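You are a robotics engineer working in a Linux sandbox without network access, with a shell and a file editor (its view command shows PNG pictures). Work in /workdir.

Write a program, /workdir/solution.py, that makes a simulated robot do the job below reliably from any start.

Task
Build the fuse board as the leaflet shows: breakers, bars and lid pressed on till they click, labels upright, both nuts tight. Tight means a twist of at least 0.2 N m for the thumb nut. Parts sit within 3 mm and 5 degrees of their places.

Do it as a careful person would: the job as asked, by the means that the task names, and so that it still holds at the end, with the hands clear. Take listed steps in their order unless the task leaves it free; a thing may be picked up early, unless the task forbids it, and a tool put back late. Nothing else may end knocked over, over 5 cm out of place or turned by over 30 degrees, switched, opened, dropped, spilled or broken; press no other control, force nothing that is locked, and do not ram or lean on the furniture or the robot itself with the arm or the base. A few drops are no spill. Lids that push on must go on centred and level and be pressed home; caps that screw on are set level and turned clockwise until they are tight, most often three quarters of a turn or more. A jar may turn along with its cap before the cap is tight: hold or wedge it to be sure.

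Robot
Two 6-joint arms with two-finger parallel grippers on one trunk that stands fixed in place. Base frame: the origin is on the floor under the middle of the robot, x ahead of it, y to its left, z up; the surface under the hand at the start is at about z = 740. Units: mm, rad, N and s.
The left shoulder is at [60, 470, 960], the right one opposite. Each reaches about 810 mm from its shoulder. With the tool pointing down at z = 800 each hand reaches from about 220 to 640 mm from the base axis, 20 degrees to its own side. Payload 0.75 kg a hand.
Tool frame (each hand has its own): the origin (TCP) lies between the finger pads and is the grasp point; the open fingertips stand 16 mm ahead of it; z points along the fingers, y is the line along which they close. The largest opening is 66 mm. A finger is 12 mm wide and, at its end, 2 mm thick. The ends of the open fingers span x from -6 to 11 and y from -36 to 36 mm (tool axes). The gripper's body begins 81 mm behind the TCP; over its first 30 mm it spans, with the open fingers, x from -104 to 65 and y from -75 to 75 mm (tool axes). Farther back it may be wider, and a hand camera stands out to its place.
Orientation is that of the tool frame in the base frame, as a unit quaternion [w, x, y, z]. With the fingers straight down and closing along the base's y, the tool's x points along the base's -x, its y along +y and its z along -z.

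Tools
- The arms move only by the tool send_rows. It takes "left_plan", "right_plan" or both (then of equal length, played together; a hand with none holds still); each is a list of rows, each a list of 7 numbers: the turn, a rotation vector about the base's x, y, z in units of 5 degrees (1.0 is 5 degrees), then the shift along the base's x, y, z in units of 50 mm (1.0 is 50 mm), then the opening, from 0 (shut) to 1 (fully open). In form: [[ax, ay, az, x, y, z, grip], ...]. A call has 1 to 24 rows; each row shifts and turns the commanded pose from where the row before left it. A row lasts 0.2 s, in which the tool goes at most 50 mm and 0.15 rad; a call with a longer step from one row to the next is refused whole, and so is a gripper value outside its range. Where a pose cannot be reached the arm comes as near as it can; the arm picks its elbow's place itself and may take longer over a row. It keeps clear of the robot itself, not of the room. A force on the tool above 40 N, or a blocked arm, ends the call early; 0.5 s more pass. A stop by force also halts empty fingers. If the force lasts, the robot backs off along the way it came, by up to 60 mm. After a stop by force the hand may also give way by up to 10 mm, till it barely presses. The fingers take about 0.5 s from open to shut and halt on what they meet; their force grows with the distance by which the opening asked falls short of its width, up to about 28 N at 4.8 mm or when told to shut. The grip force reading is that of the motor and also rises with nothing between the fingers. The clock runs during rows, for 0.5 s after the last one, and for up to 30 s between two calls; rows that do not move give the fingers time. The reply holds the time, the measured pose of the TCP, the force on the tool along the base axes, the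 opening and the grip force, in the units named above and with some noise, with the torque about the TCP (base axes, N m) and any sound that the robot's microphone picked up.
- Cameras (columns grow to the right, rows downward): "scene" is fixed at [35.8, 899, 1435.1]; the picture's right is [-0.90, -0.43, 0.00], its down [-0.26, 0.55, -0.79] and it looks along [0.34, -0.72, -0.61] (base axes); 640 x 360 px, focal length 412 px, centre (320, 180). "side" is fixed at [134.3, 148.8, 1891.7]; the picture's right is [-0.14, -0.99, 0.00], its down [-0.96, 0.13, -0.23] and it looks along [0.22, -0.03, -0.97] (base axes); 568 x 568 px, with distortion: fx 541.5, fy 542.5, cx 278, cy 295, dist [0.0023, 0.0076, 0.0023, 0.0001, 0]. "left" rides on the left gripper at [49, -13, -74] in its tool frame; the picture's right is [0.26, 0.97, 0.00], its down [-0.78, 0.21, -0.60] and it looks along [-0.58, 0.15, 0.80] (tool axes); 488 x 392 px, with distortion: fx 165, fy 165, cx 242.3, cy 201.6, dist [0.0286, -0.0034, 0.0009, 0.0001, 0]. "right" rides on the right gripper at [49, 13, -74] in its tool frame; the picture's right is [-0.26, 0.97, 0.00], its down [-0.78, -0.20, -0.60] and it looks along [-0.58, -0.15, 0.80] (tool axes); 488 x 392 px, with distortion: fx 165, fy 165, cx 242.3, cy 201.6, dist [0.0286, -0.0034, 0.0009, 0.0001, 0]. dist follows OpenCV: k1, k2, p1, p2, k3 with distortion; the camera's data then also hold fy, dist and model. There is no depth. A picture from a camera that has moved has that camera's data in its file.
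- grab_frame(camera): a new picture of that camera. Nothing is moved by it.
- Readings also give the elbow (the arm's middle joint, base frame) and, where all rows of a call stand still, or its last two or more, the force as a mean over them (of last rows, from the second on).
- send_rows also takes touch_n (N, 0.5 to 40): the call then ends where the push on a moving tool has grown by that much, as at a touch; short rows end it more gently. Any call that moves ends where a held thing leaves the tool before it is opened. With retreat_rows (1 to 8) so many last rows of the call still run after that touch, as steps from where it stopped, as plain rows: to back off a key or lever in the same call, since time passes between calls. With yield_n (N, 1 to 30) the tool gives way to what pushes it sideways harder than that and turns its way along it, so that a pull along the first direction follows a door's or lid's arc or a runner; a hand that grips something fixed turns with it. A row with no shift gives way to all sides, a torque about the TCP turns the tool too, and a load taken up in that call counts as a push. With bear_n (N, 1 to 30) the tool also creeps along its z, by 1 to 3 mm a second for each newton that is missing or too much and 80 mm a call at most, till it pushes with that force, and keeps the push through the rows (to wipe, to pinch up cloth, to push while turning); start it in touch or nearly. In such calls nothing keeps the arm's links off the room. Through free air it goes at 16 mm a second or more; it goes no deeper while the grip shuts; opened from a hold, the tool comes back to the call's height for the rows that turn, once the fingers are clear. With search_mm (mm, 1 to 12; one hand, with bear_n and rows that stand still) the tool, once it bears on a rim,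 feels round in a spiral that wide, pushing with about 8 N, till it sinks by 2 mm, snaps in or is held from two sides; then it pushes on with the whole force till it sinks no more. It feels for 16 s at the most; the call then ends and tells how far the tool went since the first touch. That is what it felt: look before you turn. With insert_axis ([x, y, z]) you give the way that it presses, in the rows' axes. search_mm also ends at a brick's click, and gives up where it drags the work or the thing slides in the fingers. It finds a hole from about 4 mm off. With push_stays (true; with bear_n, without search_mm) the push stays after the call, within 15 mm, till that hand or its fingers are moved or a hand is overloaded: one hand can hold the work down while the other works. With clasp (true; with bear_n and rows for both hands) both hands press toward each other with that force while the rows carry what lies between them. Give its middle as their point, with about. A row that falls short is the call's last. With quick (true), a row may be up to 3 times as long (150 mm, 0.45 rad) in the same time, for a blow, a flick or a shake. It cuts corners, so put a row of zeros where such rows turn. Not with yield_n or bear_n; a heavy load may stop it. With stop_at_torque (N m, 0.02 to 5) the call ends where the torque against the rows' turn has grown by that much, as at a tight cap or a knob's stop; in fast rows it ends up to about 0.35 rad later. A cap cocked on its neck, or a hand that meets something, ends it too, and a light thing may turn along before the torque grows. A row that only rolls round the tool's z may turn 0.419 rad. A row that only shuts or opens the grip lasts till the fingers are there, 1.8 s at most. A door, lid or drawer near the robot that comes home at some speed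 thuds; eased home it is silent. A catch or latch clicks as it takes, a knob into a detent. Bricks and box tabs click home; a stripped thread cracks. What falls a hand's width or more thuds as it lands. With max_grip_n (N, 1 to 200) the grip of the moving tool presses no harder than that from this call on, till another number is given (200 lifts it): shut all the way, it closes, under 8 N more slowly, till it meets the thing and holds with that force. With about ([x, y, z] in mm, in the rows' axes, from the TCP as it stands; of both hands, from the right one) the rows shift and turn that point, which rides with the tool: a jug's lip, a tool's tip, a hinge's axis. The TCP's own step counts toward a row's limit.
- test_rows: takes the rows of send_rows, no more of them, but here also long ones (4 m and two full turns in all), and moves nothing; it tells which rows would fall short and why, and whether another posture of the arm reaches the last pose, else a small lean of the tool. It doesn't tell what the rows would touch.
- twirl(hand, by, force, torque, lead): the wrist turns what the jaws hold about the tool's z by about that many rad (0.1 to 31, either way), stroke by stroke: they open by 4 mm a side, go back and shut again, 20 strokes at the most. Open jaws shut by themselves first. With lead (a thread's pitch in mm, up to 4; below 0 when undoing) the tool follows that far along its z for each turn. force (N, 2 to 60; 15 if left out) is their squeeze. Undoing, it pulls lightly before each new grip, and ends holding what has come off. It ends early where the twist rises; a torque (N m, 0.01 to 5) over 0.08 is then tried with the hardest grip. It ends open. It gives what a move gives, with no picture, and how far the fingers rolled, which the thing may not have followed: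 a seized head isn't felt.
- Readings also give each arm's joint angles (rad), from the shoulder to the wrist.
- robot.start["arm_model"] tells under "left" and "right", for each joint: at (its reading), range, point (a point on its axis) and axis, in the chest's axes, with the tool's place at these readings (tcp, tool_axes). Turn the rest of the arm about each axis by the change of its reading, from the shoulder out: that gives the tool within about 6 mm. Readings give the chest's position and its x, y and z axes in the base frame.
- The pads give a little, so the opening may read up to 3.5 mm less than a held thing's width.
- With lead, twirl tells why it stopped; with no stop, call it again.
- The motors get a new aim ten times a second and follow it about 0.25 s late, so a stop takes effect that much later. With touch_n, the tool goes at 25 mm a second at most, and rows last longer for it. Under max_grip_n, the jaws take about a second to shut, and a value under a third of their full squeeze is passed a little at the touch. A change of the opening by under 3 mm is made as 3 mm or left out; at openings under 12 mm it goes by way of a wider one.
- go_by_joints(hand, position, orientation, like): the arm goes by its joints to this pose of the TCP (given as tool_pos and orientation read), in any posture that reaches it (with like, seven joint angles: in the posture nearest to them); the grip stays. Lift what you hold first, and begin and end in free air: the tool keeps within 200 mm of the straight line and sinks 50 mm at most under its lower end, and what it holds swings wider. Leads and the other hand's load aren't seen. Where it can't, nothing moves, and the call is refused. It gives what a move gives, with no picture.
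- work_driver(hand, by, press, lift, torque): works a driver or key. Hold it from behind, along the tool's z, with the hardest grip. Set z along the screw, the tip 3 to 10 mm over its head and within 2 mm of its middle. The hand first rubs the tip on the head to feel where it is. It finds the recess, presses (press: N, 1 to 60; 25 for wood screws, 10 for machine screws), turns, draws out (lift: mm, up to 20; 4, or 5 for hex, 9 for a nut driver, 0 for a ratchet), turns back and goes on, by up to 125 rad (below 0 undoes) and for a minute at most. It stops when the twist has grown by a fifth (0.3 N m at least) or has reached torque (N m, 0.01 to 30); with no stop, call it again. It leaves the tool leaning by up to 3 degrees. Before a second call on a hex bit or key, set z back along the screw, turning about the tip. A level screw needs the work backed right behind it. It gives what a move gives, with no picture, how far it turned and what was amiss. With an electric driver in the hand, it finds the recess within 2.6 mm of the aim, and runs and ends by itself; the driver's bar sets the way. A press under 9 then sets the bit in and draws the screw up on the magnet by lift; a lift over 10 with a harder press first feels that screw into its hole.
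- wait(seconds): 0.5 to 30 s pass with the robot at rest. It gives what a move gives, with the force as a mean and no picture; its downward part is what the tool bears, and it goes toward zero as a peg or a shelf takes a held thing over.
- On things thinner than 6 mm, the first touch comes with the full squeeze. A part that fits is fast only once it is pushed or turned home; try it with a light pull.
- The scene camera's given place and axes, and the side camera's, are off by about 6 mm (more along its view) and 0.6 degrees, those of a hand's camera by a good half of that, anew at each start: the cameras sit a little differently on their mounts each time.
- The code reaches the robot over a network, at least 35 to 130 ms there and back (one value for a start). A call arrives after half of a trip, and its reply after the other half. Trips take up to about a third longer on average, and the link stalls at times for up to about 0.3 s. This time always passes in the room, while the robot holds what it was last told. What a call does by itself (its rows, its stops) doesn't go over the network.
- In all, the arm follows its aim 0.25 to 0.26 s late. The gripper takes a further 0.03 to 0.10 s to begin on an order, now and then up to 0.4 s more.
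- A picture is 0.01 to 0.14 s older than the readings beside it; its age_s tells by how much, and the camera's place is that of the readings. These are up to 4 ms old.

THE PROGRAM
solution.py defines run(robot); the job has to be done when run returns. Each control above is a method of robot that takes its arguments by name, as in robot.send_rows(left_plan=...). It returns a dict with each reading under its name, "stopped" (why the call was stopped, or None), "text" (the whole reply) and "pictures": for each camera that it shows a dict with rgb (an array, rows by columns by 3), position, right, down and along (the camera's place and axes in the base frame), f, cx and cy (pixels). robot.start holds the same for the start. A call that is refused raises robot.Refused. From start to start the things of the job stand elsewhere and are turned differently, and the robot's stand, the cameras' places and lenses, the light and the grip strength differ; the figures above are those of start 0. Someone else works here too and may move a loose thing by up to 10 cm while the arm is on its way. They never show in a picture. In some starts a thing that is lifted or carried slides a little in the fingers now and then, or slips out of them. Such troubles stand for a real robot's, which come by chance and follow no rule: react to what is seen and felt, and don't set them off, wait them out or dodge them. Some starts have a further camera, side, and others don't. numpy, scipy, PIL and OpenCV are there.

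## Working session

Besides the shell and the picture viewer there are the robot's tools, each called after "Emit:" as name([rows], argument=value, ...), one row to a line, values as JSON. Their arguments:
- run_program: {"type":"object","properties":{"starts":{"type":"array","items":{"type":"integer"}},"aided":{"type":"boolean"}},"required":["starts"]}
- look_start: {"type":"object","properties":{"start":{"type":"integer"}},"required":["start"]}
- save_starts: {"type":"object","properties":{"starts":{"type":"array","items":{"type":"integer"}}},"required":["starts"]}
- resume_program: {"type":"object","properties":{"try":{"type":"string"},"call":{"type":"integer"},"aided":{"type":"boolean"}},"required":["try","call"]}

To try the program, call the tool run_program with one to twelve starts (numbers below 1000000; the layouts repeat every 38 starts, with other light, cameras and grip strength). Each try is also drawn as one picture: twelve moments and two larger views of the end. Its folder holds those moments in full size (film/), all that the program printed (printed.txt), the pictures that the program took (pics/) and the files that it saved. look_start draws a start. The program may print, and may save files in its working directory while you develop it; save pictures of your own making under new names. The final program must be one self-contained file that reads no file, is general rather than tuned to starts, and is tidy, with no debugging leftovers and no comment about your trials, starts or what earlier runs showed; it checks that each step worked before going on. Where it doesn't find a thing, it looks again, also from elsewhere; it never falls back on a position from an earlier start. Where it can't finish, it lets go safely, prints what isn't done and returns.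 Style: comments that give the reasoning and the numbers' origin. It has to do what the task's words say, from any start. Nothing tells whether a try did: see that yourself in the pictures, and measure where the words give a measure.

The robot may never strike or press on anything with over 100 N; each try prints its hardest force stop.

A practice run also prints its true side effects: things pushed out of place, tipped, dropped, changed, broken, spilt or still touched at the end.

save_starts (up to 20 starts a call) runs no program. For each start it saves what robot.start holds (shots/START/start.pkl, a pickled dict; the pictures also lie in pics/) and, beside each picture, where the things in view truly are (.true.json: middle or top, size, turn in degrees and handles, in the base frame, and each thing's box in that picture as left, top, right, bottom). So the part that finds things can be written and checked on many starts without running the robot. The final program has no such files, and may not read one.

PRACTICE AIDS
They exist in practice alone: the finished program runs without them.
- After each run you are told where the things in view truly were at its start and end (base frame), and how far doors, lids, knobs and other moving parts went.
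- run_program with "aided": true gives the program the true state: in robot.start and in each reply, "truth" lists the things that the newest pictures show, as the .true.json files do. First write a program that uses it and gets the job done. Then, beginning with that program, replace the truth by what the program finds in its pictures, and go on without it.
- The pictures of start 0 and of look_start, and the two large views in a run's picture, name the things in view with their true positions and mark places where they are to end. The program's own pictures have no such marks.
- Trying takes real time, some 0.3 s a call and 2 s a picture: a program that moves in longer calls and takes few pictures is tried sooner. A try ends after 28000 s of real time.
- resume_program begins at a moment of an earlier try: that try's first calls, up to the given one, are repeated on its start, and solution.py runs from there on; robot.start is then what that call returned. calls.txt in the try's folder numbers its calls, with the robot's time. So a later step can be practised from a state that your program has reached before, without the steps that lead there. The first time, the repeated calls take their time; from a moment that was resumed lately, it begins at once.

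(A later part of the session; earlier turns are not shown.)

```bash
cd /workdir; cat src/70_job.py
```

```text
# ---------------------------------------------------------------- the job

# By kind, in mm over the seat: where it is lined up; for each rim on its way, where it can catch on it and below
# which it is past it; and where the fingers must have room to let it go. Then whether it clicks.
Fit = collections.namedtuple('Fit', 'over rims loose clicks')
FITS = {'grommet': Fit(45, [(23, 16)], 2, False), 'comb': Fit(42, [(8.3, 6)], 6, True),
        'sleeve': Fit(75, [(53, 49)], 2, False), 'cover': Fit(45, [(13, 6.5)], 2, False),
        'nut': Fit(35, [(10.6, 9.6)], 7, False), 'lid': Fit(36, [(5.1, 8)], 2, True),
        **{kind: Fit(34, [(8.8, 6.5)], 3, True) for kind in ('neutral', 'earth')},
        **{kind: Fit(85, [(33.3, 28), (7.4, 7.4)], 2, True) for kind in MODULES}}
# A module passes its first rim this far aside, clear of its neighbour and of the comb's trough.
MODULE_ASIDE = np.array([2, -3, 0])
# Breakers click at about 20 N, the bars and the comb at 25 N; the robot stops by itself at 40 N.
PUSHES = 12, 20, 27, 33, 39
# Shut on nothing, the jaws read less than this; the thinnest hold is 7 mm.
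EMPTY = 3
# A free nut takes up to 0.1 N m and the pads slip on a tight one at about 0.4. The hand stops a moment after it
# feels this twist, so it always tightens till they slip. That is about 6.5 turns from where the thread begins.
TWIST, NUT_TURNS, PITCH = 0.22, 6.5, 1.2
# The places on the mat at which the first pictures are aimed, then those for a further search.
SURVEY = ([('right', x, y) for x, y in ((0, -400), (-200, -400), (-200, -180), (-40, -200))]
          + [('left', x, y) for x, y in ((-70, 60), (-200, 70), (-200, 330), (0, 330))])
BEAT = np.array([(x, y, 0) for x in (-220, -70, 80) for y in (-400, -250, -90, 70, 230, 390)], float)


def way_out(T):
    """As near to straight up as the open fingers can go without brushing what is between them."""
    return unit(Z - T[:3, 1] * T[2, 1])


def groove_shade(view, grommet):
    """How bright the middle of a grommet's top is beside its flanges: 1.05 or more, but 0.85 in the groove that
    only its underside has."""
    strips = np.array([[(x, y, 22.4) for y in range(-8, 9)] for x in (-4.2, 0, 4.2)])
    left, middle, right = view.read(view.project(place(grommet.T, strips))).mean(2)
    return np.median(2 * (middle + 0.5) / (left + right + 1))


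def misfit(part, seat):
    """How far a part is from its seat: across and upward in mm, and in degrees."""
    shift = part.middle - place(seat.T, part.shape.middle)
    return norm(shift[:2]), shift[2], norm(gap(nearest_alike(part.kind, part.T, seat.T), seat.T)[3:]) / DEG


class Job:
    def __init__(self, robot):
        self.robot, self.scene = robot, Scene(robot.start)
        self.belief, self.housing = self.scene.belief, self.scene.housing
        self.arms = {name: Arm(robot, self.scene, name) for name in self.scene.hands}
        self.parked, self.in_hand, self.sky, self.chances = set(), None, None, 0

    @property
    def clicked(self):
        """Whether a click was heard since this step began."""
        return any(arm.clicks for arm in self.arms.values())

    # ------------------------------------------------------------ moving about

    def park(self, arm):
        if arm.name not in self.parked:
            arm.travel(self.scene.base.T @ pose(DOWN, (300, -450 * arm.tool.side, 1030)), self.sky, OPEN)
            self.parked.add(arm.name)

    def use(self, name):
        """An arm to work with, once the other is out of its way."""
        self.park(self.arms['left' if name == 'right' else 'right'])
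        self.parked.discard(name)
        return self.arms[name]

    # ------------------------------------------------------------ looking

    def view_from(self, point, sight, charge, name=None):
        """Takes a hand, the named one if it can, to where a point lies at sight in its frame. Returns its arm."""
        planner = Planner(self.scene)
        wanted = [other == name if name else other not in self.parked for other in planner.names]
        name, T = planner.pointing(point, sight, OPEN, charge - np.c_[wanted] * (20 if name else 2))
        arm = self.use(name)
        arm.travel(T, self.sky, OPEN)
        return arm

    def view_of(self, point, heading, name=None):
        """A view from 180 mm above, with the camera facing about that way."""
        return self.view_from(point, Z * 180, 3 * ATTITUDES[:, :2, 0] @ (np.cos(heading), np.sin(heading)), name)

    def view_aslant(self, point, name):
        """A close view between the open fingers, about 50 degrees off the vertical."""
        sight = np.array([-35, 0, 55])
        return self.view_from(point, sight, 25 * np.abs(ATTITUDES[:, 2] @ unit(sight) + 0.65), name)

    def survey(self):
        scene, shots, evidence = self.scene, [], []
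        for name, arm in self.arms.items():
            scene.see(arm.hand, self.robot.start['pictures'][name])
            arm.sync()
        self.sky = Room(scene.hazards + [Thing('clutter', np.eye(4))])
        for name, x, y in SURVEY:
            arm = self.view_of(np.array([x, y, 0]), 0, name)
            picture = self.robot.grab_frame(camera=arm.name)['pictures'][arm.name]
            scene.see(arm.hand, picture)
            shots.append((arm.hand, arm.tool.q, picture))
        # The first pictures are fitted once more with all that the later ones taught about the arms.
        for hand, q, picture in shots:
            hand.tool.q = q
            view = scene.see(hand, picture).view
            view.freeze()
            evidence.append(Evidence(view))
        for arm in self.arms.values():
            arm.note(arm.reply)
        scene.surveyed = True
        Search(scene, evidence).find(scene.parts)
        self.seek(scene.parts, np.array([80, -330, 0]), 3, evidence)

    def seek(self, parts, near, views, evidence=()):
        """Looks for lost parts from ever new places, beginning near a point."""
        evidence, near = list(evidence), near * (1, 1, 0)
        places = [near, near] + 2 * list(BEAT[np.argsort(norm(BEAT - near, axis=1))])
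        for k, point in enumerate(places[:views]):
            if all(part.local is not None for part in parts):
                return
            try:
                view = self.view_of(point, 2.4 * k + dice.normal(0, 0.3)).look().view
            except Trouble:
                continue
            view.freeze()
            evidence.append(Evidence(view))
            if len(evidence) > 1:
                Search(self.scene, evidence[-4:], fallen=True).find(parts)

    def search(self, view, unknown):
        """A search in one view for some parts, with all other things in their places."""
        search = Search(self.scene, [Evidence(view)], fallen=True)
        search.explain([thing for thing in self.scene.things if thing not in unknown])
        return search

    def look(self, arm):
        """Takes a picture. Parts that are lost, or have gone from their places, are sought in it."""
        edges = arm.look()
        doubtful = [part for part in self.scene.loose if part is not self.in_hand
                    and edges.agreement(part)[1] < 0.25 * edges.agreement(part)[0] - 5]
        if doubtful or self.scene.lost:
            search = self.search(edges.view, doubtful)
            for part in doubtful:
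                if search.judge(part)[0] < -CLEAR_GAIN:
                    part.lose()
            search.find(self.scene.lost, (0.55,))
        return edges

    def confirm(self, part, edges, *guesses):
        """Seeks a part in a picture: where it is thought to be, then at some other poses, then all over."""
        search, T, before = self.search(edges.view, [part]), part.T, self.belief.memory()
        share, (gain, area, _, _) = edge_share(part, edges.agreement(part)), search.judge(part)
        plausible = gain > 0 and (search.likeliest(part) == T).all()
        if plausible and share > 0.5:
            return
        # With its paint there but few of its edges, it stays where it is unless it fits clearly better elsewhere.
        least = share + 0.08 if plausible and gain > 0.25 * area and share > 0.25 else 0
        part.lose()
        if not any(search.judge(Thing(part.kind, guess))[0] > 0 and search.take(part, guess, max(least, 0.45))
                   for guess in (T, *guesses)):
            search.find([part], sorted({max(bar, least) for bar in BARS}, reverse=True))
        if least and part.local is None:
            self.belief.recall(before)

    def check_hold(self, arm):
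        """Looks how the part now lies in the fingers. That it has slid far is believed only if it fits clearly better."""
        part, belief = arm.hand.held, self.belief
        if arm.hand.opening < EMPTY:
            raise Trouble(f'the {part.kind} is no longer in the hand')
        belief.loosen(part, spreads((0.7, 0.2, 0.7), (0.6, 1.2, 0.6)), PADS)
        edges = self.look(arm)
        (shown, matched), before = edges.agreement(part), belief.memory()
        if matched < 0.6 * shown:
            belief.loosen(part, spreads((5, 1.5, 5), (3, 9, 3)), PADS)
            belief.seek(edges.view, self.scene.things, [part], 0.8)
            shown, again = belief.fit([edges.view], self.scene.things, [part])[0].agreement(part)
            if again < max(1.5 * matched + 5, 0.45 * shown):
                belief.recall(before)
        return edges.view

    def touched(self, arm):
        """A push bends the arm in ways that its readings don't tell. The mat can slide, and the housing on it."""
        self.belief.loosen(arm.tool, np.repeat([0, 0.003], 6))
        self.belief.loosen(self.scene.base, spreads((0.4, 0.4, 0), (0, 0, 0.04)))
        self.belief.loosen(self.housing, spreads((0.3, 0.3, 0), (0, 0, 0.1)))

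    # ------------------------------------------------------------ picking and placing

    def pick(self, leg):
        arm, part = self.use(leg.hand), leg.part
        part.local = leg.start
        T = part.T @ leg.grasp
        arm.travel(arm.above(T, Planner(self.scene, part).room, HOVER, way_out(T)), self.sky, OPEN)
        self.belief.loosen(part, spreads((2, 2, 0), (0, 0, 3)))
        self.confirm(part, self.look(arm))
        if part.local is not None:
            part.local = nearest_alike(part.kind, part.T, leg.start)
        if part.local is None or (np.abs(gap(T, part.T @ leg.grasp)) > spreads(10, 12)).any():
            raise Trouble(f'the {part.kind} is not where it was')
        T, room = part.T @ leg.grasp, Planner(self.scene, part).room
        leeway = room.leeway(T[None], np.array([min(leg.width + PLAY, OPEN)]))[0]
        # The spare room is shared between the fingers' insides and outsides.
        opening = min(leg.width + PLAY + (0, 2, 4, 7, 10)[leeway], OPEN)
        height = (arm.tool.T - T)[:3, 3] @ way_out(T)
        arm.line(shifted(T, way_out(T) * 0.75 * height), speed=10, grip=opening / OPEN)
        arm.line(T, speed=10)
        if norm(gap(arm.tool.T, T)[:3]) > 2:
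            arm.line(T, speed=10)
        blocked = norm(gap(arm.tool.T, T)[:3]) > 4.5
        if not blocked:
            arm.jaws(0)
        # The pads give by up to 3.5 mm.
        if blocked or not -5 < arm.hand.opening - leg.width < 3:
            arm.jaws(opening)
            arm.line(arm.above(arm.tool.T, room, HOVER, way_out(T)))
            raise Trouble(f'the fingers missed the {part.kind}')
        # The jaws bring the part to their middle and square to the pads; along them it stays as it lay.
        planned, axis = leg.grasp @ pose(p=PADS), leg.grasp[:3, 1]
        shift, turn = gap(planned, inv(part.T) @ arm.tool.T @ pose(p=PADS)).reshape(2, 3)
        part.local = pose(p=PADS) @ inv(nudged(planned, np.r_[shift - axis * (axis @ shift), axis * (axis @ turn)]))
        part.parent, arm.hand.held = arm.tool, part
        self.belief.admit(part, spreads((0.8, 0.4, 0.8), (0.6, 1, 0.6)), PADS)
        return arm, room

    def release(self, arm, room, spare):
        part = arm.hand.held
        with contextlib.suppress(Stop):
            arm.press(arm.tool.T, 0, rows=2, rest=0)
        part.local, part.parent, arm.hand.held = part.T, self.scene.bench, None
        self.belief.admit(part, spreads(1.5, 3))
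        arm.jaws(arm.hand.opening + spare)
        arm.line(arm.above(arm.tool.T, room, HOVER, way_out(arm.tool.T)), speed=16)

    def put(self, arm, spot, room):
        part = arm.hand.held
        arm.travel(arm.above(spot @ inv(part.local), room, 25), self.sky)
        self.check_hold(arm)
        if Planner(self.scene, part).room.headroom(place(spot, part.shape.skin), 0, 0) < -3:
            raise Trouble(f'the place for the {part.kind} is taken')
        arm.line(*shifted(spot, np.outer((15, -1.5), Z)) @ inv(part.local), speed=9, touch=True)
        if part.middle[2] - place(spot, part.shape.middle)[2] > 5:
            raise Trouble(f'something is under the {part.kind}')
        self.release(arm, room, PLAY + 4)
        part.local = room.settle(part.shape, SET_DOWN.get(part.kind, UPRIGHT), part.T[None])[0]
        self.belief.admit(part, RESTING)

    def recover(self):
        """Frees the hands: a part that has fallen counts as lost, one that is still held is put down.
        If it has turned in the fingers, they may have room only when it is let go a little above the mat."""
        for h, arm in enumerate(self.arms.values()):
            for height in (0, 0, 4, 8, 12):
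                part = arm.hand.held
                if part is None or self.clicked:
                    break
                with contextlib.suppress(Trouble):
                    arm.jaws(0)
                    if arm.hand.opening < EMPTY:
                        part.lose()
                        arm.hand.held = None
                        break
                    planner, so_far = Planner(self.scene, part), np.where(np.arange(2) == h, 0, np.inf)[:, None]
                    grasp, width = inv(part.local)[None], np.array([arm.hand.opening])
                    self.put(arm, planner.any_spot(grasp, width, so_far, part.middle, height)[2], planner.room)
            self.let_go(arm)

    def let_go(self, arm):
        """Lowers a part that could not be put down properly onto whatever is under it, and opens the hand."""
        part = arm.hand.held
        if part:
            room = Planner(self.scene, part).room
            height = room.headroom(place(part.T, part.shape.skin), 0, 0)
            with contextlib.suppress(Trouble):
                arm.line(shifted(arm.tool.T, -Z * max(height, 0)), speed=9, touch=True)
            with contextlib.suppress(Trouble):
                self.release(arm, room, PLAY + 2)

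    def make_room(self, part, seat):
        """Moves a loose part that keeps the fingers from this one or from its seat, or else just the nearest."""
        T = part.T
        self.belief.loosen(part, spreads(2, 3))
        self.confirm(part, self.look(self.view_of(part.middle, dice.uniform(0, 7))))
        if part.local is None or norm(gap(T, nearest_alike(part.kind, part.T, T)) / spreads(4, 8)) > 1:
< truncated lines 284-311 >
...has slid past it or the arm can do no more."""
        self.touched(arm)
        for force in forces:
            height = (arm.tool.T - T)[2, 3]
            if self.clicked or height < -4 or arm.load > 33 or arm.aim[1] >= SHOULDER_END:
                break
            arm.press(shifted(T, Z * height), force)

    def insert(self, arm, seat, room):
        """Brings the held part into its seat, rim by rim, and lets it go."""
        part = arm.hand.held
        fit, module = FITS[part.kind], part.kind in MODULES

        def off():
            return (part.T - seat.T)[:3, 3]

        def at(height, shift=0):
            # To turn the wrist for an error that moves no corner by 0.6 mm would do more harm than good.
            near = norm(gap(part.T, seat.T)[3:]) * part.shape.radius < 0.6
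            return pose((part if near else seat).T[:3, :3], seat.T[:3, 3] + Z * height + shift) @ inv(part.local)

        def check():
            view = self.check_hold(arm)
            T, body = at(fit.loose), RADII > 10
            if not arm.reaches(T) or room.headroom(place(T, balls_at(arm.hand.opening)[body]), RADII[body] - 3, 0) < 0:
                raise Trouble(f'the {part.kind} has turned in the fingers')
            return view

        def line_up():
            """Comes over the seat, as high as the arm reaches. Returns where the way down begins."""
            aside = MODULE_ASIDE * module
            height = next((h for h in range(fit.over, int(fit.rims[0][0]) + 18, -4) if arm.reaches(at(h, 1.5 * aside))),
                          fit.rims[0][0] + 18)
            arm.travel(at(height, 1.5 * aside), self.sky)
            view = check()
            # Should the light mislead, the grommet is turned back, since it has to look darker each time.
            if part.kind == 'grommet' and groove_shade(view, part) < 0.95 - 0.13 * part.upsets:
                part.local, part.upsets = part.local @ overturned('grommet'), part.upsets + 1
                raise Trouble('the grommet is upside down')
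            return at(height - 8, aside)

        def dip(start, entry, shift):
            arm.line(start, at(entry + 10, shift), speed=12)
            check()
            arm.line(at(entry + 5, shift), speed=4)
            if norm((off() - shift)[:2]) > 1.1:
                arm.line(at(entry + 3, shift), speed=4)
            arm.line(at(entry + 1, shift), at(max(entry - 10, 2 if module else -1), shift), speed=4, touch=True)

        def sink():
            """The rest of the way from below the last rim. Tells whether the part may be let go."""
            if off()[2] > 9 and not module:
                arm.line(at(off()[2] - 4), at(-1), speed=6, touch=True)
            if module and not -1.5 < off()[1] < 2.5:
                return False
            # The comb is held off its middle, so it is pressed in later, as is what overloaded the arm before.
            if fit.clicks and part.kind != 'comb' and off()[2] < 10 and not overloaded:
                self.push(arm, at(0))
            elif off()[2] > 2:
                arm.press(shifted(at(0), Z * off()[2]), 5)
            # A module that goes down without a click has slid out of its slot along the rail.
            if module and not self.clicked and off()[2] < 1.5 and abs(off()[1]) > 1.2:
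                return False
            if part.shape.radius > 25 and not self.clicked:
                # With one end caught, a long part turns in the fingers, which then go down as if it were in.
                self.touched(arm)
                check()
            return off()[2] < max(fit.loose + 1.5, 6.5 * module, 5) and norm(gap(part.T, seat.T)[3:5]) * part.shape.radius < 2.5

        # The arm is too soft to slide a part about on a rim, so one that catches is lifted and tried again.
        rims, aim, misses, overloaded = [], np.zeros(3), 0, False
        while not self.clicked:
            if misses > 13:
                raise Trouble(f'the {part.kind} does not go into its seat')
            try:
                if rims:
                    start = shifted(arm.tool.T, Z * max(rims[0][0] + 8 - off()[2], 1))
                else:
                    rims, start = list(fit.rims), line_up()
                (entry, inside), shift = rims[0], aim + MODULE_ASIDE * (len(rims) > 1)
                dip(start, entry, shift)
                # Heights are known only to a millimetre or two, so the bound gives a little with every miss.
                if off()[2] < inside + 0.2 * misses:
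                    if len(rims) > 1:
                        rims, aim = rims[1:], np.zeros(3)
                        continue
                    if sink():
                        break
                # A caught part slides a little. The next try starts half that way back, and further out on a spiral.
                spiral = spin(2, 2.4 * misses) @ X * 0.45 * np.sqrt(misses + 1)
                aim, misses = spiral + np.clip(shift - off(), -3, 3) * (0.5, 0.5, 0), misses + 1
            except Stop:
                rims, misses, overloaded = [], misses + 5, True
            self.touched(arm)
        self.release(arm, room, PLAY + 1)

    def thumb(self, part):
        """Presses a part that lies in its seat with the shut fingertips. Returns the arm that did it."""
        top = (4, 0, NOSE_TOP) if part.kind in MODULES else (0, 0, 2 * part.shape.middle[2])
        planner = Planner(self.scene)
        name, T = planner.pointing(place(part.T, top) + Z * 5, FINGERTIP, 0, 0, rise=30, pushing=2)
        arm, grasp = self.use(name), inv(part.T) @ shifted(T, -Z * 5)
        arm.travel(arm.above(T, planner.room, 20), self.sky, 0)
        self.look(arm)
        with contextlib.suppress(Stop):
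            arm.line(shifted(part.T @ grasp, Z * 12), part.T @ grasp, speed=7, touch=True)
            self.push(arm, shifted(part.T @ grasp, -Z * 5), PUSHES if FITS[part.kind].clicks else PUSHES[:1])
            arm.press(arm.tool.T, 0, rows=2, rest=0)
        arm.line(arm.above(arm.tool.T, planner.room, HOVER), speed=16)
        self.belief.loosen(part, spreads((0.5, 0.5, 3), 2))
        return arm

    def lies_in(self, arm, part, seat):
        """Looks whether a part that was let go is over its seat and below the rim."""
        self.confirm(part, self.look(arm), shifted(seat.T, Z * FITS[part.kind].loose))
        if part.local is None:
            raise Trouble(f'the {part.kind} is not to be seen at its seat')
        if misfit(part, seat)[1] > (9.5 if part.kind == 'nut' else 1):
            # A picture from above tells little of heights.
            self.belief.loosen(part, spreads((0, 0, 1.5), 0))
            self.look(self.view_aslant(part.middle, arm.name))
        across, up, turn = misfit(part, seat)
        return across < 4.5 and turn < 14 and up < FITS[part.kind].rims[-1][1] + 1.5

    def bout(self, arm, nut, stroke):
        """Turns a nut by about two turns, stroke by stroke. Returns how far the last stroke got if the twist ended it."""
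        begun, reached = nut.turns, 0
        while nut.turns < begun + 1.9:
            poses = stroke()
            if reached:
                arm.jaws(NUT_OPENING)
                arm.follow(arm.tool.joints(poses[reached::-1]), 44, rest=0)
            arm.jaws(0)
            if abs(arm.hand.opening - 25) > 3:
                raise Trouble('the fingers missed the nut')
            # A stroke that may meet the stop is slow, and short enough for one call: each call feels the twist anew.
            quick = nut.turns < NUT_TURNS - 1.6 and np.ptp(poses[:, :3, 2], axis=0).max() < 0.05
            poses = poses if quick else poses[:34]
            through = arm.twist(poses, 44 if quick else 24, TWIST + 0.1 * (nut.turns < NUT_TURNS - 1.6))
            reached = norm(arm.tool.joints(poses) - arm.tool.q, axis=1).argmin()
            turned = reached * 5 / 360
            nut.local, nut.turns = shifted(nut.local, -Z * PITCH * turned * (nut.turns < NUT_TURNS)), nut.turns + turned
            if not through or not reached:
                return turned
        return None

    def screw(self, nut, seat):
        """Turns a nut down on its stud, with a look before each bout. Tells whether it is tight."""
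        planner, stops = Planner(self.scene, nut), 0
        name, poses = planner.strokes(seat.T)
        arm, poses = self.use(name), inv(seat.T) @ poses

        def stroke():
            return shifted(seat.T @ poses, Z * np.clip(misfit(nut, seat)[1], 0, 8))

        # It is tight when the twist has stopped the hand twice, the second time at once.
        while stops < 2 and nut.turns < NUT_TURNS + 3:
            arm.travel(arm.above(stroke()[0], planner.room, 25), self.sky, NUT_OPENING)
            self.touched(arm)
            self.belief.loosen(nut, spreads((0.3, 0.3, 0.7), 0))
            if self.search(self.look(arm).view, [nut]).judge(nut)[0] < -CLEAR_GAIN and nut.turns < 4:
                nut.local, nut.parent, nut.turns = None, self.scene.bench, None
                raise Trouble('the nut has fallen off its stud')
            arm.line(shifted(stroke()[0], Z * 15), stroke()[0], speed=12)
            try:
                turned = self.bout(arm, nut, stroke)
            finally:
                arm.jaws(NUT_OPENING)
                arm.line(shifted(arm.tool.T, Z * 28), speed=14)
            stops = 0 if turned is None else 1 if turned > 0.12 else stops + 1
        if stops > 1 and nut.turns > NUT_TURNS - 0.7:
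            return True
        # The count and the twist disagree. A nut that is down although it still turns has slipped in the pads.
        self.belief.loosen(nut, spreads((0, 0, 4), 0))
        self.look(self.view_aslant(nut.middle, name))
        up = misfit(nut, seat)[1]
        if up > 6 and not stops:
            # It has not caught the thread.
            nut.local, nut.parent, nut.turns = nut.T, self.scene.bench, None
            self.belief.admit(nut, spreads(2, 3))
        elif up > 1.5:
            nut.turns = NUT_TURNS - up / PITCH
        return up <= 1.5

    def finish(self, arm, part, seat):
        """Checks a part that was let go at its seat, and does what is left to do. Tells whether it is home."""
        for presses in range(3):
            if self.clicked or not self.lies_in(arm, part, seat):
                return self.clicked
            across, up, turn = misfit(part, seat)
            if part.kind == 'nut':
                # From now on it is only turned: to pull at it would lift the housing.
                part.local, part.parent, part.turns = shifted(seat.local, Z * 7.5), self.housing, 0
                self.belief.admit(part, spreads((0.3, 0.3, 1), 0.5))
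                return self.screw(part, seat)
            down = up < (1.8 if part.kind == 'grommet' else 2.5) and turn < min(5, 3 / part.shape.radius / DEG)
            if down and not FITS[part.kind].clicks:
                return True
            # What a press has not helped is taken out again. The cover is open where the thumb would press.
            if presses == (2 if FITS[part.kind].clicks and not down else 1) or part.kind in ('cover', 'sleeve'):
                break
            arm = self.thumb(part)
        if part.kind == 'grommet' and 1.8 < up < 5:
            # Its groove is 3 mm deep, so it stands on its head.
            part.local = part.T @ overturned('grommet')
        return False

    # ------------------------------------------------------------ the steps

    def plan(self, parts, seat):
        fit = FITS[parts[0].kind]
        for skews in SKEWS:
            leg = min((Planner(self.scene, part).first_leg(shifted(seat.T, Z * fit.loose), fit.over, fit.clicks, skews)
                       for part in parts), key=lambda leg: leg.cost)
            if np.isfinite(leg.cost):
                break
        return leg

    def candidates(self, kind):
        """The part that was begun with, or else all of its kind that aren't built in; sought if none is known."""
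        parts = [self.in_hand] if self.in_hand else [p for p in self.scene.parts if p.kind == kind and p.seat is None]
        if all(part.local is None for part in parts):
            self.seek(parts[:1], np.zeros(3) if parts[0].last is None else parts[0].last, 2 + 2 * len(BEAT))
        return [part for part in parts if part.local is not None]

    def advance(self, parts, seat):
        """Takes one of some like parts one leg further. Tells whether it is then home."""
        if parts[0].turns is not None:
            return self.screw(parts[0], seat)
        if self.chances and misfit(parts[0], seat)[0] < 10:
            # It was left at its seat when something went wrong, and may only need a press.
            chances, self.chances = self.chances, self.chances - 1
            home = self.finish(self.view_of(parts[0].middle, chances * 2), parts[0], seat)
            self.chances = 0
            return home
        leg = self.plan(parts, seat)
        if not np.isfinite(leg.cost):
            self.make_room(leg.part, seat)
            return False
        part = self.in_hand = leg.part
        # Unless this leg works, another grasp is liked better next time.
        part.failed.append((leg.hand, leg.grasp))
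        arm, room = self.pick(leg)
        if not leg.last:
            self.put(arm, leg.goal, room)
            part.failed.pop()
            return False
        seat = Frame(nearest_alike(part.kind, seat.local, inv(self.housing.T) @ leg.goal), self.housing)
        self.chances = 2
        self.insert(arm, seat, room)
        home, self.chances = self.finish(arm, part, seat), 0
        return home

    def mount(self, kind, seat):
        """One step of the leaflet. Tells whether it is done."""
        self.in_hand, self.chances = None, 0
        for arm in self.arms.values():
            arm.clicks = 0
        for _ in range(16):
            parts = self.candidates(kind)
            if not parts:
                print(f'No {kind} is to be seen.')
                break
            try:
                home = self.advance(parts, seat)
            except Trouble as trouble:
                print(f'{kind}: {trouble}')
                self.recover()
                home = self.clicked
            if home:
                part = self.in_hand
                part.local, part.parent, part.seat = seat.local, self.housing, seat
                self.belief.admit(part, spreads((0.5, 1, 0.5), 0.5))
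                return True
        return False

    def build(self):
        left = list(SEATS)
        try:
            self.survey()
            while left and self.mount(left[0][0], Frame(left[0][1], self.housing)):
                left.pop(0)
        except Trouble as trouble:
            print(trouble)
        for arm in self.arms.values():
            self.let_go(arm)
            with contextlib.suppress(Trouble):
                self.park(arm)
        print('Not done: ' + ', '.join(kind for kind, _ in left) if left else 'The fuse board is built.')


def run(robot):
    Job(robot).build()
```

```bash
cd /workdir; sed -n 276,316p src/70_job.py; cat src/60_plan.py src/48_room.py
```

```text
                self.release(arm, room, PLAY + 2)

    def make_room(self, part, seat):
        """Moves a loose part that keeps the fingers from this one or from its seat, or else just the nearest."""
        T = part.T
        self.belief.loosen(part, spreads(2, 3))
        self.confirm(part, self.look(self.view_of(part.middle, dice.uniform(0, 7))))
        if part.local is None or norm(gap(T, nearest_alike(part.kind, part.T, T)) / spreads(4, 8)) > 1:
            raise Trouble(f'the {part.kind} is not where it was')
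        planner, fit = Planner(self.scene, part), FITS[part.kind]
        seats = shifted(seat.T, Z * fit.loose) @ ways_round(part.kind)
        poses, rise = (planner.starts(), HOVER) if planner.can_hold(seats, fit.over) else (seats, fit.over)
        point, freeing = place(poses[0], part.shape.middle), []
        others = sorted((other for other in self.scene.loose if other is not part),
                        key=lambda other: other.shape.outside(place(inv(other.T), point)[None])[0])[:5]
        for other in others:
            T, other.local = other.local, None
            freeing += [other] * int(Planner(self.scene, part).can_hold(poses, rise))
            other.local = T
        for other in freeing + others * (poses is not seats):
            with contextlib.suppress(Trouble):
                leg = Planner(self.scene, other).leg_aside(point)
                break
        else:
            raise Trouble(f'no hand can bring the {part.kind} to its seat')
        self.in_hand = leg.part
        try:
            arm, room = self.pick(leg)
            self.put(arm, leg.goal, room)
        finally:
            self.in_hand = part

    # ------------------------------------------------------------ seating

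    def push(self, arm, T, forces=PUSHES):
        """Presses down at T, ever harder, till it clicks, the hand has slid past it or the arm can do no more."""
        self.touched(arm)
        for force in forces:
            height = (arm.tool.T - T)[2, 3]
            if self.clicked or height < -4 or arm.load > 33 or arm.aim[1] >= SHOULDER_END:
                break


# ---------------------------------------------------------------- planning

BAR_HOLDS = ([(Y, 55.5, (x, 0, 22), abs(x) / 4) for x in (0, 2.5, -2.5)]
             + [(X, 14, (0, y, 21), 0.5 + abs(y) / 7) for y in (0, 20, -20)]
             + [(Z, 33.4, (x, 0, 16.7), 2) for x in (2.5, -2.5)])
# Where a part may be held: the line along which the jaws close, its width there, the middle of the pads, and a
# cost. Holds beside the middle keep the fingertips off the mat where a thin part lies flat.
HOLDS = {
    **{kind: [(X, 44.2, (0, y, 58.5), 0.6 * (y != 0)) for y in (0, 3 * slots, -3 * slots)]
       + [(Y, 18 * slots - 1.5, (0, 0, 56), 1)]
       + [(Z, 47.3, (x, y, 23.6), 3) for x in (33, -33) for y in (3 * slots, -3 * slots)] for kind, (slots, _) in MODULES.items()},
    'neutral': BAR_HOLDS, 'earth': BAR_HOLDS,
    'grommet': [(X, 12.6, (0, 0, z), 0) for z in (13.5, 9)]
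    + [(axis, width, (x, 0, 11.2), 0.5) for axis, width in ((Y, 28.5), (Z, 22.4)) for x in (2.5, -2.5)],
    'sleeve': [(X, 15.8, (0, y, z), abs(y) / 4) for y in (0, 2.5, -2.5) for z in (10, 30)] + [(Z, 39.8, (0, 0, 19.9), 4)],
    'nut': [(X, 25.3, (0, 0, z), 0) for z in (5.5, 10.5)] + [(Z, NUT_HEIGHT, (0, 0, 8), 4)],
    # The comb's teeth leave room for a finger only at the ends of its spine, or between two of them.
    'comb': [(X, 9.8, (0, y, 24), 3) for y in (75.5, -75.5)] + [(Y, 7.2, (13, y, 25.2), 0) for y in (9, -9)]
    + [(Z, 23.8, (2, 0, 11.9), 2)],
    'cover': [(X, 8.4, (x, 0, 43), 0) for x in (FIN_X, -FIN_X)],
    'lid': [(X, 57.3, (0, y, 14), abs(y) / 10) for y in (0, 25, -25, 50, -50)],
}
ROUND = 'sleeve', 'nut'
# The ways in which a part may be put down between two legs, if more than upright.
SET_DOWN = {'grommet': UPRIGHT + ON_END + ON_SIDE + ON_BACK, 'neutral': UPRIGHT + ON_END, 'earth': UPRIGHT + ON_END,
            'sleeve': UPRIGHT * 3 + ON_SIDE[:1], **{kind: UPRIGHT + ON_SIDE for kind in MODULES}}
# A leg is one pick and one place. Costs are in the same units: risk and time, by judgement.
LEG_COST, CRAMP_COSTS = 8, np.array([np.inf, 7, 3, 1, 0])
HOVER, NUT_OPENING = 40, 36
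# Square grasps are tried first, then those that are askew by these degrees as well.
SKEWS = (), (8, 15), (8, 15, 22, 28)
DOWN = np.diag([-1., 1, -1])
ATTITUDES = np.array([rot(spin(2, towards * DEG) @ X * lean * DEG) @ spin(2, yaw * DEG) @ DOWN
                      for lean in range(0, 64, 7) for towards in range(0, 360, 15) for yaw in range(0, 360, 30)])


def overturned(kind):
    """The turn that stands a part on its head in the same place."""
    middle = SHAPES[kind].middle
    return pose(p=middle) @ pose(rot(X * np.pi)) @ pose(p=-middle)


def spins(kind):
    """Turns of a round part, which make no difference to it. Half a turn will do: the jaws are alike."""
    return pose(spin(2, np.arange(0, 180, 15) * DEG if kind in ROUND else np.zeros(1)))


def ways_round(kind):
    """The ways round in which a part fits its seat. Labels, levers and the comb's teeth leave only one."""
    return np.vstack([spins(kind)] + [[HALF_TURN]] * (kind in ('grommet', 'neutral', 'earth', 'blank', 'cover', 'lid')))


def nearest_alike(kind, T, other):
    """Of the poses in which a part is just as it is at T, the one that is least turned from another."""
    if kind not in ROUND:
        return min(T @ ways_round(kind), key=lambda T: norm(gap(T, other)[3:]))
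    T = T if T[:3, 2] @ other[:3, 2] > 0 else T @ overturned(kind)
    R = T[:3, :3].T @ other[:3, :3]
    return T @ pose(spin(2, np.arctan2(R[1, 0] - R[0, 1], R[0, 0] + R[1, 1])))


@functools.cache
def grasps_of(kind, skews):
    """The poses of the tool in a part's frame at which only the pads meet the part, with width and cost.
    Jaws that close askew by a few degrees still hold by friction, and each degree adds 3 mm to the reach."""
    found, angles, shape = [], np.arange(0, 360, 7.5) * DEG, SHAPES[kind]
    tilts = [(0, 1)] + list(itertools.product(np.outer(skews, (1, -1)).ravel(), (1, 2)))
    for (axis, width, point, cost), sense, (skew, about) in itertools.product(HOLDS[kind], (1, -1), tilts):
        across, tilt = np.roll(axis, 1), rot(np.roll(axis, about) * skew * DEG)
        R = tilt @ rot(np.outer(angles, axis)) @ np.c_[np.cross(sense * axis, across), sense * axis, across]
        # The pads, 10 mm wide, meet the part's corners, or their edges meet its faces. Friction holds to 30 degrees.
        cornerwise, edgewise = np.ptp(shape.hull @ tilt @ axis), width / np.cos(skew * DEG) + 0.18 * abs(skew)
        if skew and edgewise < cornerwise and abs(skew) + np.arctan(10 / width) / DEG > 30:
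            continue
        width = min(cornerwise, edgewise)
        poses = pose(R, point - R @ PADS)
        points = place(poses, balls_at(min(width + PLAY, OPEN)))
        clear = (shape.outside(points.reshape(-1, 3)).reshape(len(poses), -1) > RADII + 0.3).all(1)
        found += [(T, width, cost + (skew / 7) ** 2) for T in poses[clear & (width < OPEN - 4)]]
    return tuple(np.array(column) for column in zip(*found))


# A hand takes a part, which lies at start, in a grasp and brings it to goal: its seat, if the leg is the last.
Leg = collections.namedtuple('Leg', 'cost hand part start grasp width goal last')


class Planner:
    """Weighs poses of the hands among all things but one part, and finds that part's way to its seat."""

    def __init__(self, scene, part=None):
        self.scene, self.part, self.names = scene, part, list(scene.hands)
        self.room = Room([thing for thing in scene.things if thing is not part] + scene.hazards)

    def effort(self, T, widths, rise, pushing):
        """The cost for either hand of being at poses T, of coming there from rise mm above, and of pushing there."""
        slack, weak = np.stack([hand.tool.slack(T, rise) for hand in self.scene.hands.values()], 1)
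        leeway, some = np.zeros(len(T), int), np.flatnonzero(slack.max(0) > 0)
        leeway[some] = self.room.leeway(T[some], np.minimum(np.broadcast_to(widths, len(T))[some] + PLAY, OPEN))
        # Best are fingers that point down, jaws that close level and a camera that looks down on the work.
        bearing = 6 * (1 + T[:, 2, 2]) + 6 * T[:, 2, 1] ** 2 + 2 * (1 + T[:, 2, :3] @ (-0.6, 0, 0.8))
        posture = 3 * np.exp(-np.abs(slack) / 0.08) + pushing * weak
        return np.where(slack > 0, bearing + CRAMP_COSTS[leeway] + posture, np.inf)

    def costs(self, poses, grasps, widths, rise=HOVER, pushing=0):
        """The effort by hand, pose of the part and grasp."""
        flat = poses.reshape(-1, 4, 4)
        down, skew = (flat[:, 2, :3] @ grasps[:, :3, k].T for k in (2, 1))
        i, j = np.nonzero((down < -0.25) & (np.abs(skew) < 0.75))
        costs = np.full((2, len(flat), len(grasps)), np.inf, np.float32)
        costs[:, i, j] = self.effort(flat[i] @ grasps[j], widths[j], rise, pushing)
        return costs.reshape(2, *poses.shape[:-2], len(grasps))

    def spots(self, count):
        """Random poses of the part on bare mat, most of them where both arms reach, and the cost of each."""
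        shape, tries = self.part.shape, 12 * count
        R = spin(2, dice.uniform(0, 7, tries)) @ dice.choice(SET_DOWN.get(self.part.kind, UPRIGHT), tries)
        shoulders = place(self.scene.base.T, SHOULDER * (1, 0, 1))
        middles = np.c_[dice.triangular(MAT[0][0], MAT[0][0], MAT[0][1], tries),
                        shoulders[1] + dice.laplace(0, 150, tries)]
        poses = pose(R, np.c_[middles - (R @ shape.middle)[:, :2], -(R @ shape.hull.T)[:, 2].min(1)])
        points = place(poses, np.vstack([shape.hull, shape.spots[::2]])) * (1, 1, 0)
        on_mat = (SHAPES['mat'].outside(points.reshape(-1, 3) - 4 * Z).reshape(tries, -1) < -3.9).all(1)
        some = np.flatnonzero(on_mat & (self.room.headroom(points, 0, 8) >= 0))[:count]
        return poses[some], 1.0 * (self.room.headroom(points[some], 0, 18) < 0)

    def starts(self):
        """The part's pose, in all turns that are the same to it. One of them has a round part's x level."""
        T, kind = self.part.T, self.part.kind
        if kind not in ROUND:
            return T[None]
        T = T @ pose(spin(2, np.arctan2(-T[2, 0], T[2, 1])))
        return np.vstack([T @ spins(kind), T @ overturned(kind) @ spins(kind)])

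    def grasps(self, skews):
        """The part's grasps with their widths, and their costs by hand: more for those like one that failed."""
        grasps, widths, charges = grasps_of(self.part.kind, skews)
        charges = np.tile(charges, (2, 1))
        for name, failed in self.part.failed:
            charges[self.names.index(name)] += 3 * ((grasps[:, :3, :3] * failed[:3, :3]).sum((1, 2)) > 2.85)
        return grasps, widths, charges

    def first_leg(self, seat, rise, pushing, skews, count=500):
        """The first leg of the cheapest way to a seat, by up to three places on the mat."""
        kind, (grasps, widths, charges) = self.part.kind, self.grasps(skews)
        starts, seats = self.starts(), seat @ ways_round(kind)
        picking, seating = self.costs(starts, grasps, widths), self.costs(seats, grasps, widths, rise, pushing)
        # By hand and grasp: the cost of the rest of the way once the part is held so, and where it goes next.
        direct = seating.min(1)
        onward, via, opening = direct, None, picking.min(1) + charges + LEG_COST
        if (opening + direct).min() > opening.min() + direct.min() + LEG_COST + 2:
            spots, crowding = self.spots(count // 4 if kind in ROUND else count)
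            spots = spots[:, None] @ spins(kind)
            there = self.costs(spots, grasps, widths)
            for _ in range(3 * (len(spots) > 0)):
                beyond = (there + (charges + LEG_COST + onward)[:, None, None]).min((0, 2, 3)) + crowding
                via = (there + beyond[:, None, None]).reshape(2, -1, len(grasps))
                onward = np.minimum(direct, via.min(1))
        h, g = np.unravel_index((opening + onward).argmin(), direct.shape)
        last = direct[h, g] <= onward[h, g]
        goal = seats[seating[h, :, g].argmin()] if last else spots.reshape(-1, 4, 4)[via[h, :, g].argmin()]
        return Leg((opening + onward)[h, g], self.names[h], self.part, starts[picking[h, :, g].argmin()],
                   grasps[g], widths[g], goal, last)

    def any_spot(self, grasps, widths, so_far, shunned, height=0):
        """The best hand, grasp and spot for putting the part down, away from a point. so_far is by hand and grasp."""
        spots, crowding = self.spots(400)
        spots = shifted(spots, Z * height)
        crowding += np.maximum(130 - norm(place(spots, self.part.shape.middle) - shunned, axis=1), 0) / 5
        total = self.costs(spots, grasps, widths) + crowding[:, None] + so_far[:, None]
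        if not np.isfinite(total).any():
            raise Trouble(f'there is no place to put the {self.part.kind} down')
        h, s, g = np.unravel_index(total.argmin(), total.shape)
        return h, g, spots[s]

    def leg_aside(self, shunned):
        grasps, widths, charges = self.grasps(SKEWS[1])
        starts = self.starts()
        picking = self.costs(starts, grasps, widths)
        h, g, spot = self.any_spot(grasps, widths, picking.min(1) + charges, shunned)
        return Leg(0, self.names[h], self.part, starts[picking[h, :, g].argmin()], grasps[g], widths[g], spot, False)

    def can_hold(self, poses, rise):
        """Whether a hand can hold the part at one of some poses."""
        return np.isfinite(self.costs(poses, *self.grasps(SKEWS[-1])[:2], rise)).any()

    def pointing(self, point, tip, opening, charge, rise=0, pushing=0):
        """The best hand and pose for having the tool's point tip at a point. charge adds to the attitudes' costs."""
        T = pose(ATTITUDES, point - ATTITUDES @ tip)
        total = self.effort(T, opening - PLAY, rise, pushing) + charge
        if not np.isfinite(total).any():
            raise Trouble(f'no hand reaches {np.round(point)}')
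        h, k = np.unravel_index(total.argmin(), total.shape)
        return self.names[h], T[k]

    def strokes(self, seat):
        """The hand and the row of poses, clockwise about a nut's seat, that give the longest stroke. It is best to
        stand on the nut's axis and only roll; where that is out of reach, the hand leans and swings on a cone."""
        leans = np.array([0, 15, -15, 22, -22, 30, -30, 37, -37, 45, -45])
        R = spin(1, leans * DEG) @ DOWN
        grasps = pose(R, Z * 11.5 - R @ (PADS * Z))
        # Two laps, so that no stroke is cut in two where the angles begin anew.
        nuts = seat @ pose(spin(2, -np.arange(0, 720, 5) * DEG))
        costs = self.costs(nuts, grasps, np.full(len(grasps), NUT_OPENING - PLAY))
        best = 0, None, None
        for h, g in np.ndindex(2, len(grasps)):
            q = self.scene.hands[self.names[h]].tool.joints(nuts @ grasps[g])
            smooth = np.r_[True, np.abs(np.diff(q, axis=0)).max(1) < 0.3]
            fine = np.r_[False, (costs[h, :, g] < 9) & smooth, False]
            for first, end in np.flatnonzero(np.diff(fine)).reshape(-1, 2):
                length = min(end - first, 34 if g else 56)
                worth = length / (4 + costs[h, first:end, g].mean())
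                if worth > best[0] and length > 5:
                    first += (end - first - length) // 2
                    best = worth, self.names[h], nuts[first:first + length] @ grasps[g]
        if not best[0]:
            raise Trouble('no hand can turn the nut')
        return best[1:]


# ---------------------------------------------------------------- room for the hand

def gripper_balls():
    """Balls that fill the gripper: middle in the tool's frame, radius, and the finger (1, -1) that carries it."""
    finger = [(17, 14.5, -48, 11), (10, 16, -70, 12), (-10, 16, -70, 12)]
    for z in (15.5, 12, 8, 3, -3, -10, -18, -26, -35, -45, -55):
        back, front, inner, outer = (np.interp(-z, (-15.75, 35, 57), ends) for ends in
                                     ((-2.35, -20.7, -28.5), (7.55, 17.8, 18), (0, 5, 6.5), (1.4, 23.1, 24)))
        r = min(int((15.75 - z) / 12), 4)
        finger += [(x, y, z, r) for x in np.linspace(back + r, front - r, int((front - back) / (6 + 2 * r)) + 2)
                   for y in (inner + r, outer - r)]
    rail = [(x, y, -96, 15) for x in (-10, 10) for y in range(-60, 61, 20)]
    camera = [ball for side in (1, -1) for ball in ((54, 14 * side, -82, 17), (32, 10 * side, -95, 15))]
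    # Across from the camera a box of 42 x 42 x 23 mm stands out on a bracket, tilted by 25 degrees.
    body = [(-87.4 - 0.9 * a, y, -115 + 0.42 * a, 14) for a in (-13, 0, 13) for y in (-13, 0, 13)]
    body += [(-50, 0, -140, 20), (0, 0, -140, 38), (0, 0, -200, 45)]
    balls = np.array([(x, side * y, z, r, side) for x, y, z, r in finger for side in (1, -1)]
                     + [(*ball, 0) for ball in rail + camera + body], np.float32)
    return balls[:, :3], balls[:, 3].astype(np.int32), balls[:, 4]


BALLS, RADII, CARRIERS = gripper_balls()
# The jaws open by at least this much more than what they hold: twice the error of a move on either side.
PLAY = 6
# The room that a hand may have to spare, in steps.
SPARES = 0, 2, 4, 7


def balls_at(opening):
    return BALLS + np.multiply.outer(np.multiply.outer(opening, CARRIERS / 2), Y).astype(np.float32)


class Room(Relief):
    """A relief with copies in which all things have grown sideways by 0 to 60 mm."""

    def __init__(self, things):
        super().__init__(things)
        self.grown = np.empty((61, *self.map.shape), np.uint8)
        self.grown[0] = np.clip(self.map + 10.5, 0, 255)
        for k in range(60):
            # Crosses and squares by turns add up to an octagon.
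            kernel = cv2.getStructuringElement(cv2.MORPH_RECT if k % 2 else cv2.MORPH_CROSS, (3, 3))
            self.grown[k + 1] = cv2.dilate(self.grown[k], kernel)

    def headroom(self, points, radii, spare):
        """How far the lowest of some balls is above whatever is under it or within spare mm of that."""
        return (points[..., 2] - radii + 10 - self.grown[(radii + spare, *self.cells(points))]).min(-1)

    def leeway(self, T, openings):
        """For hands at many poses: how many of the steps of spare room each has. None means that it collides."""
        steps = np.zeros(len(T), int)
        for first in range(0, len(T), 1000):
            some = np.arange(first, min(first + 1000, len(T)))
            points = place(T[some].astype(np.float32), balls_at(openings[some]))
            for spare in SPARES:
                free = self.headroom(points, RADII, spare) > 0.3
                some, points = some[free], points[free]
                steps[some] += 1
        return steps
```

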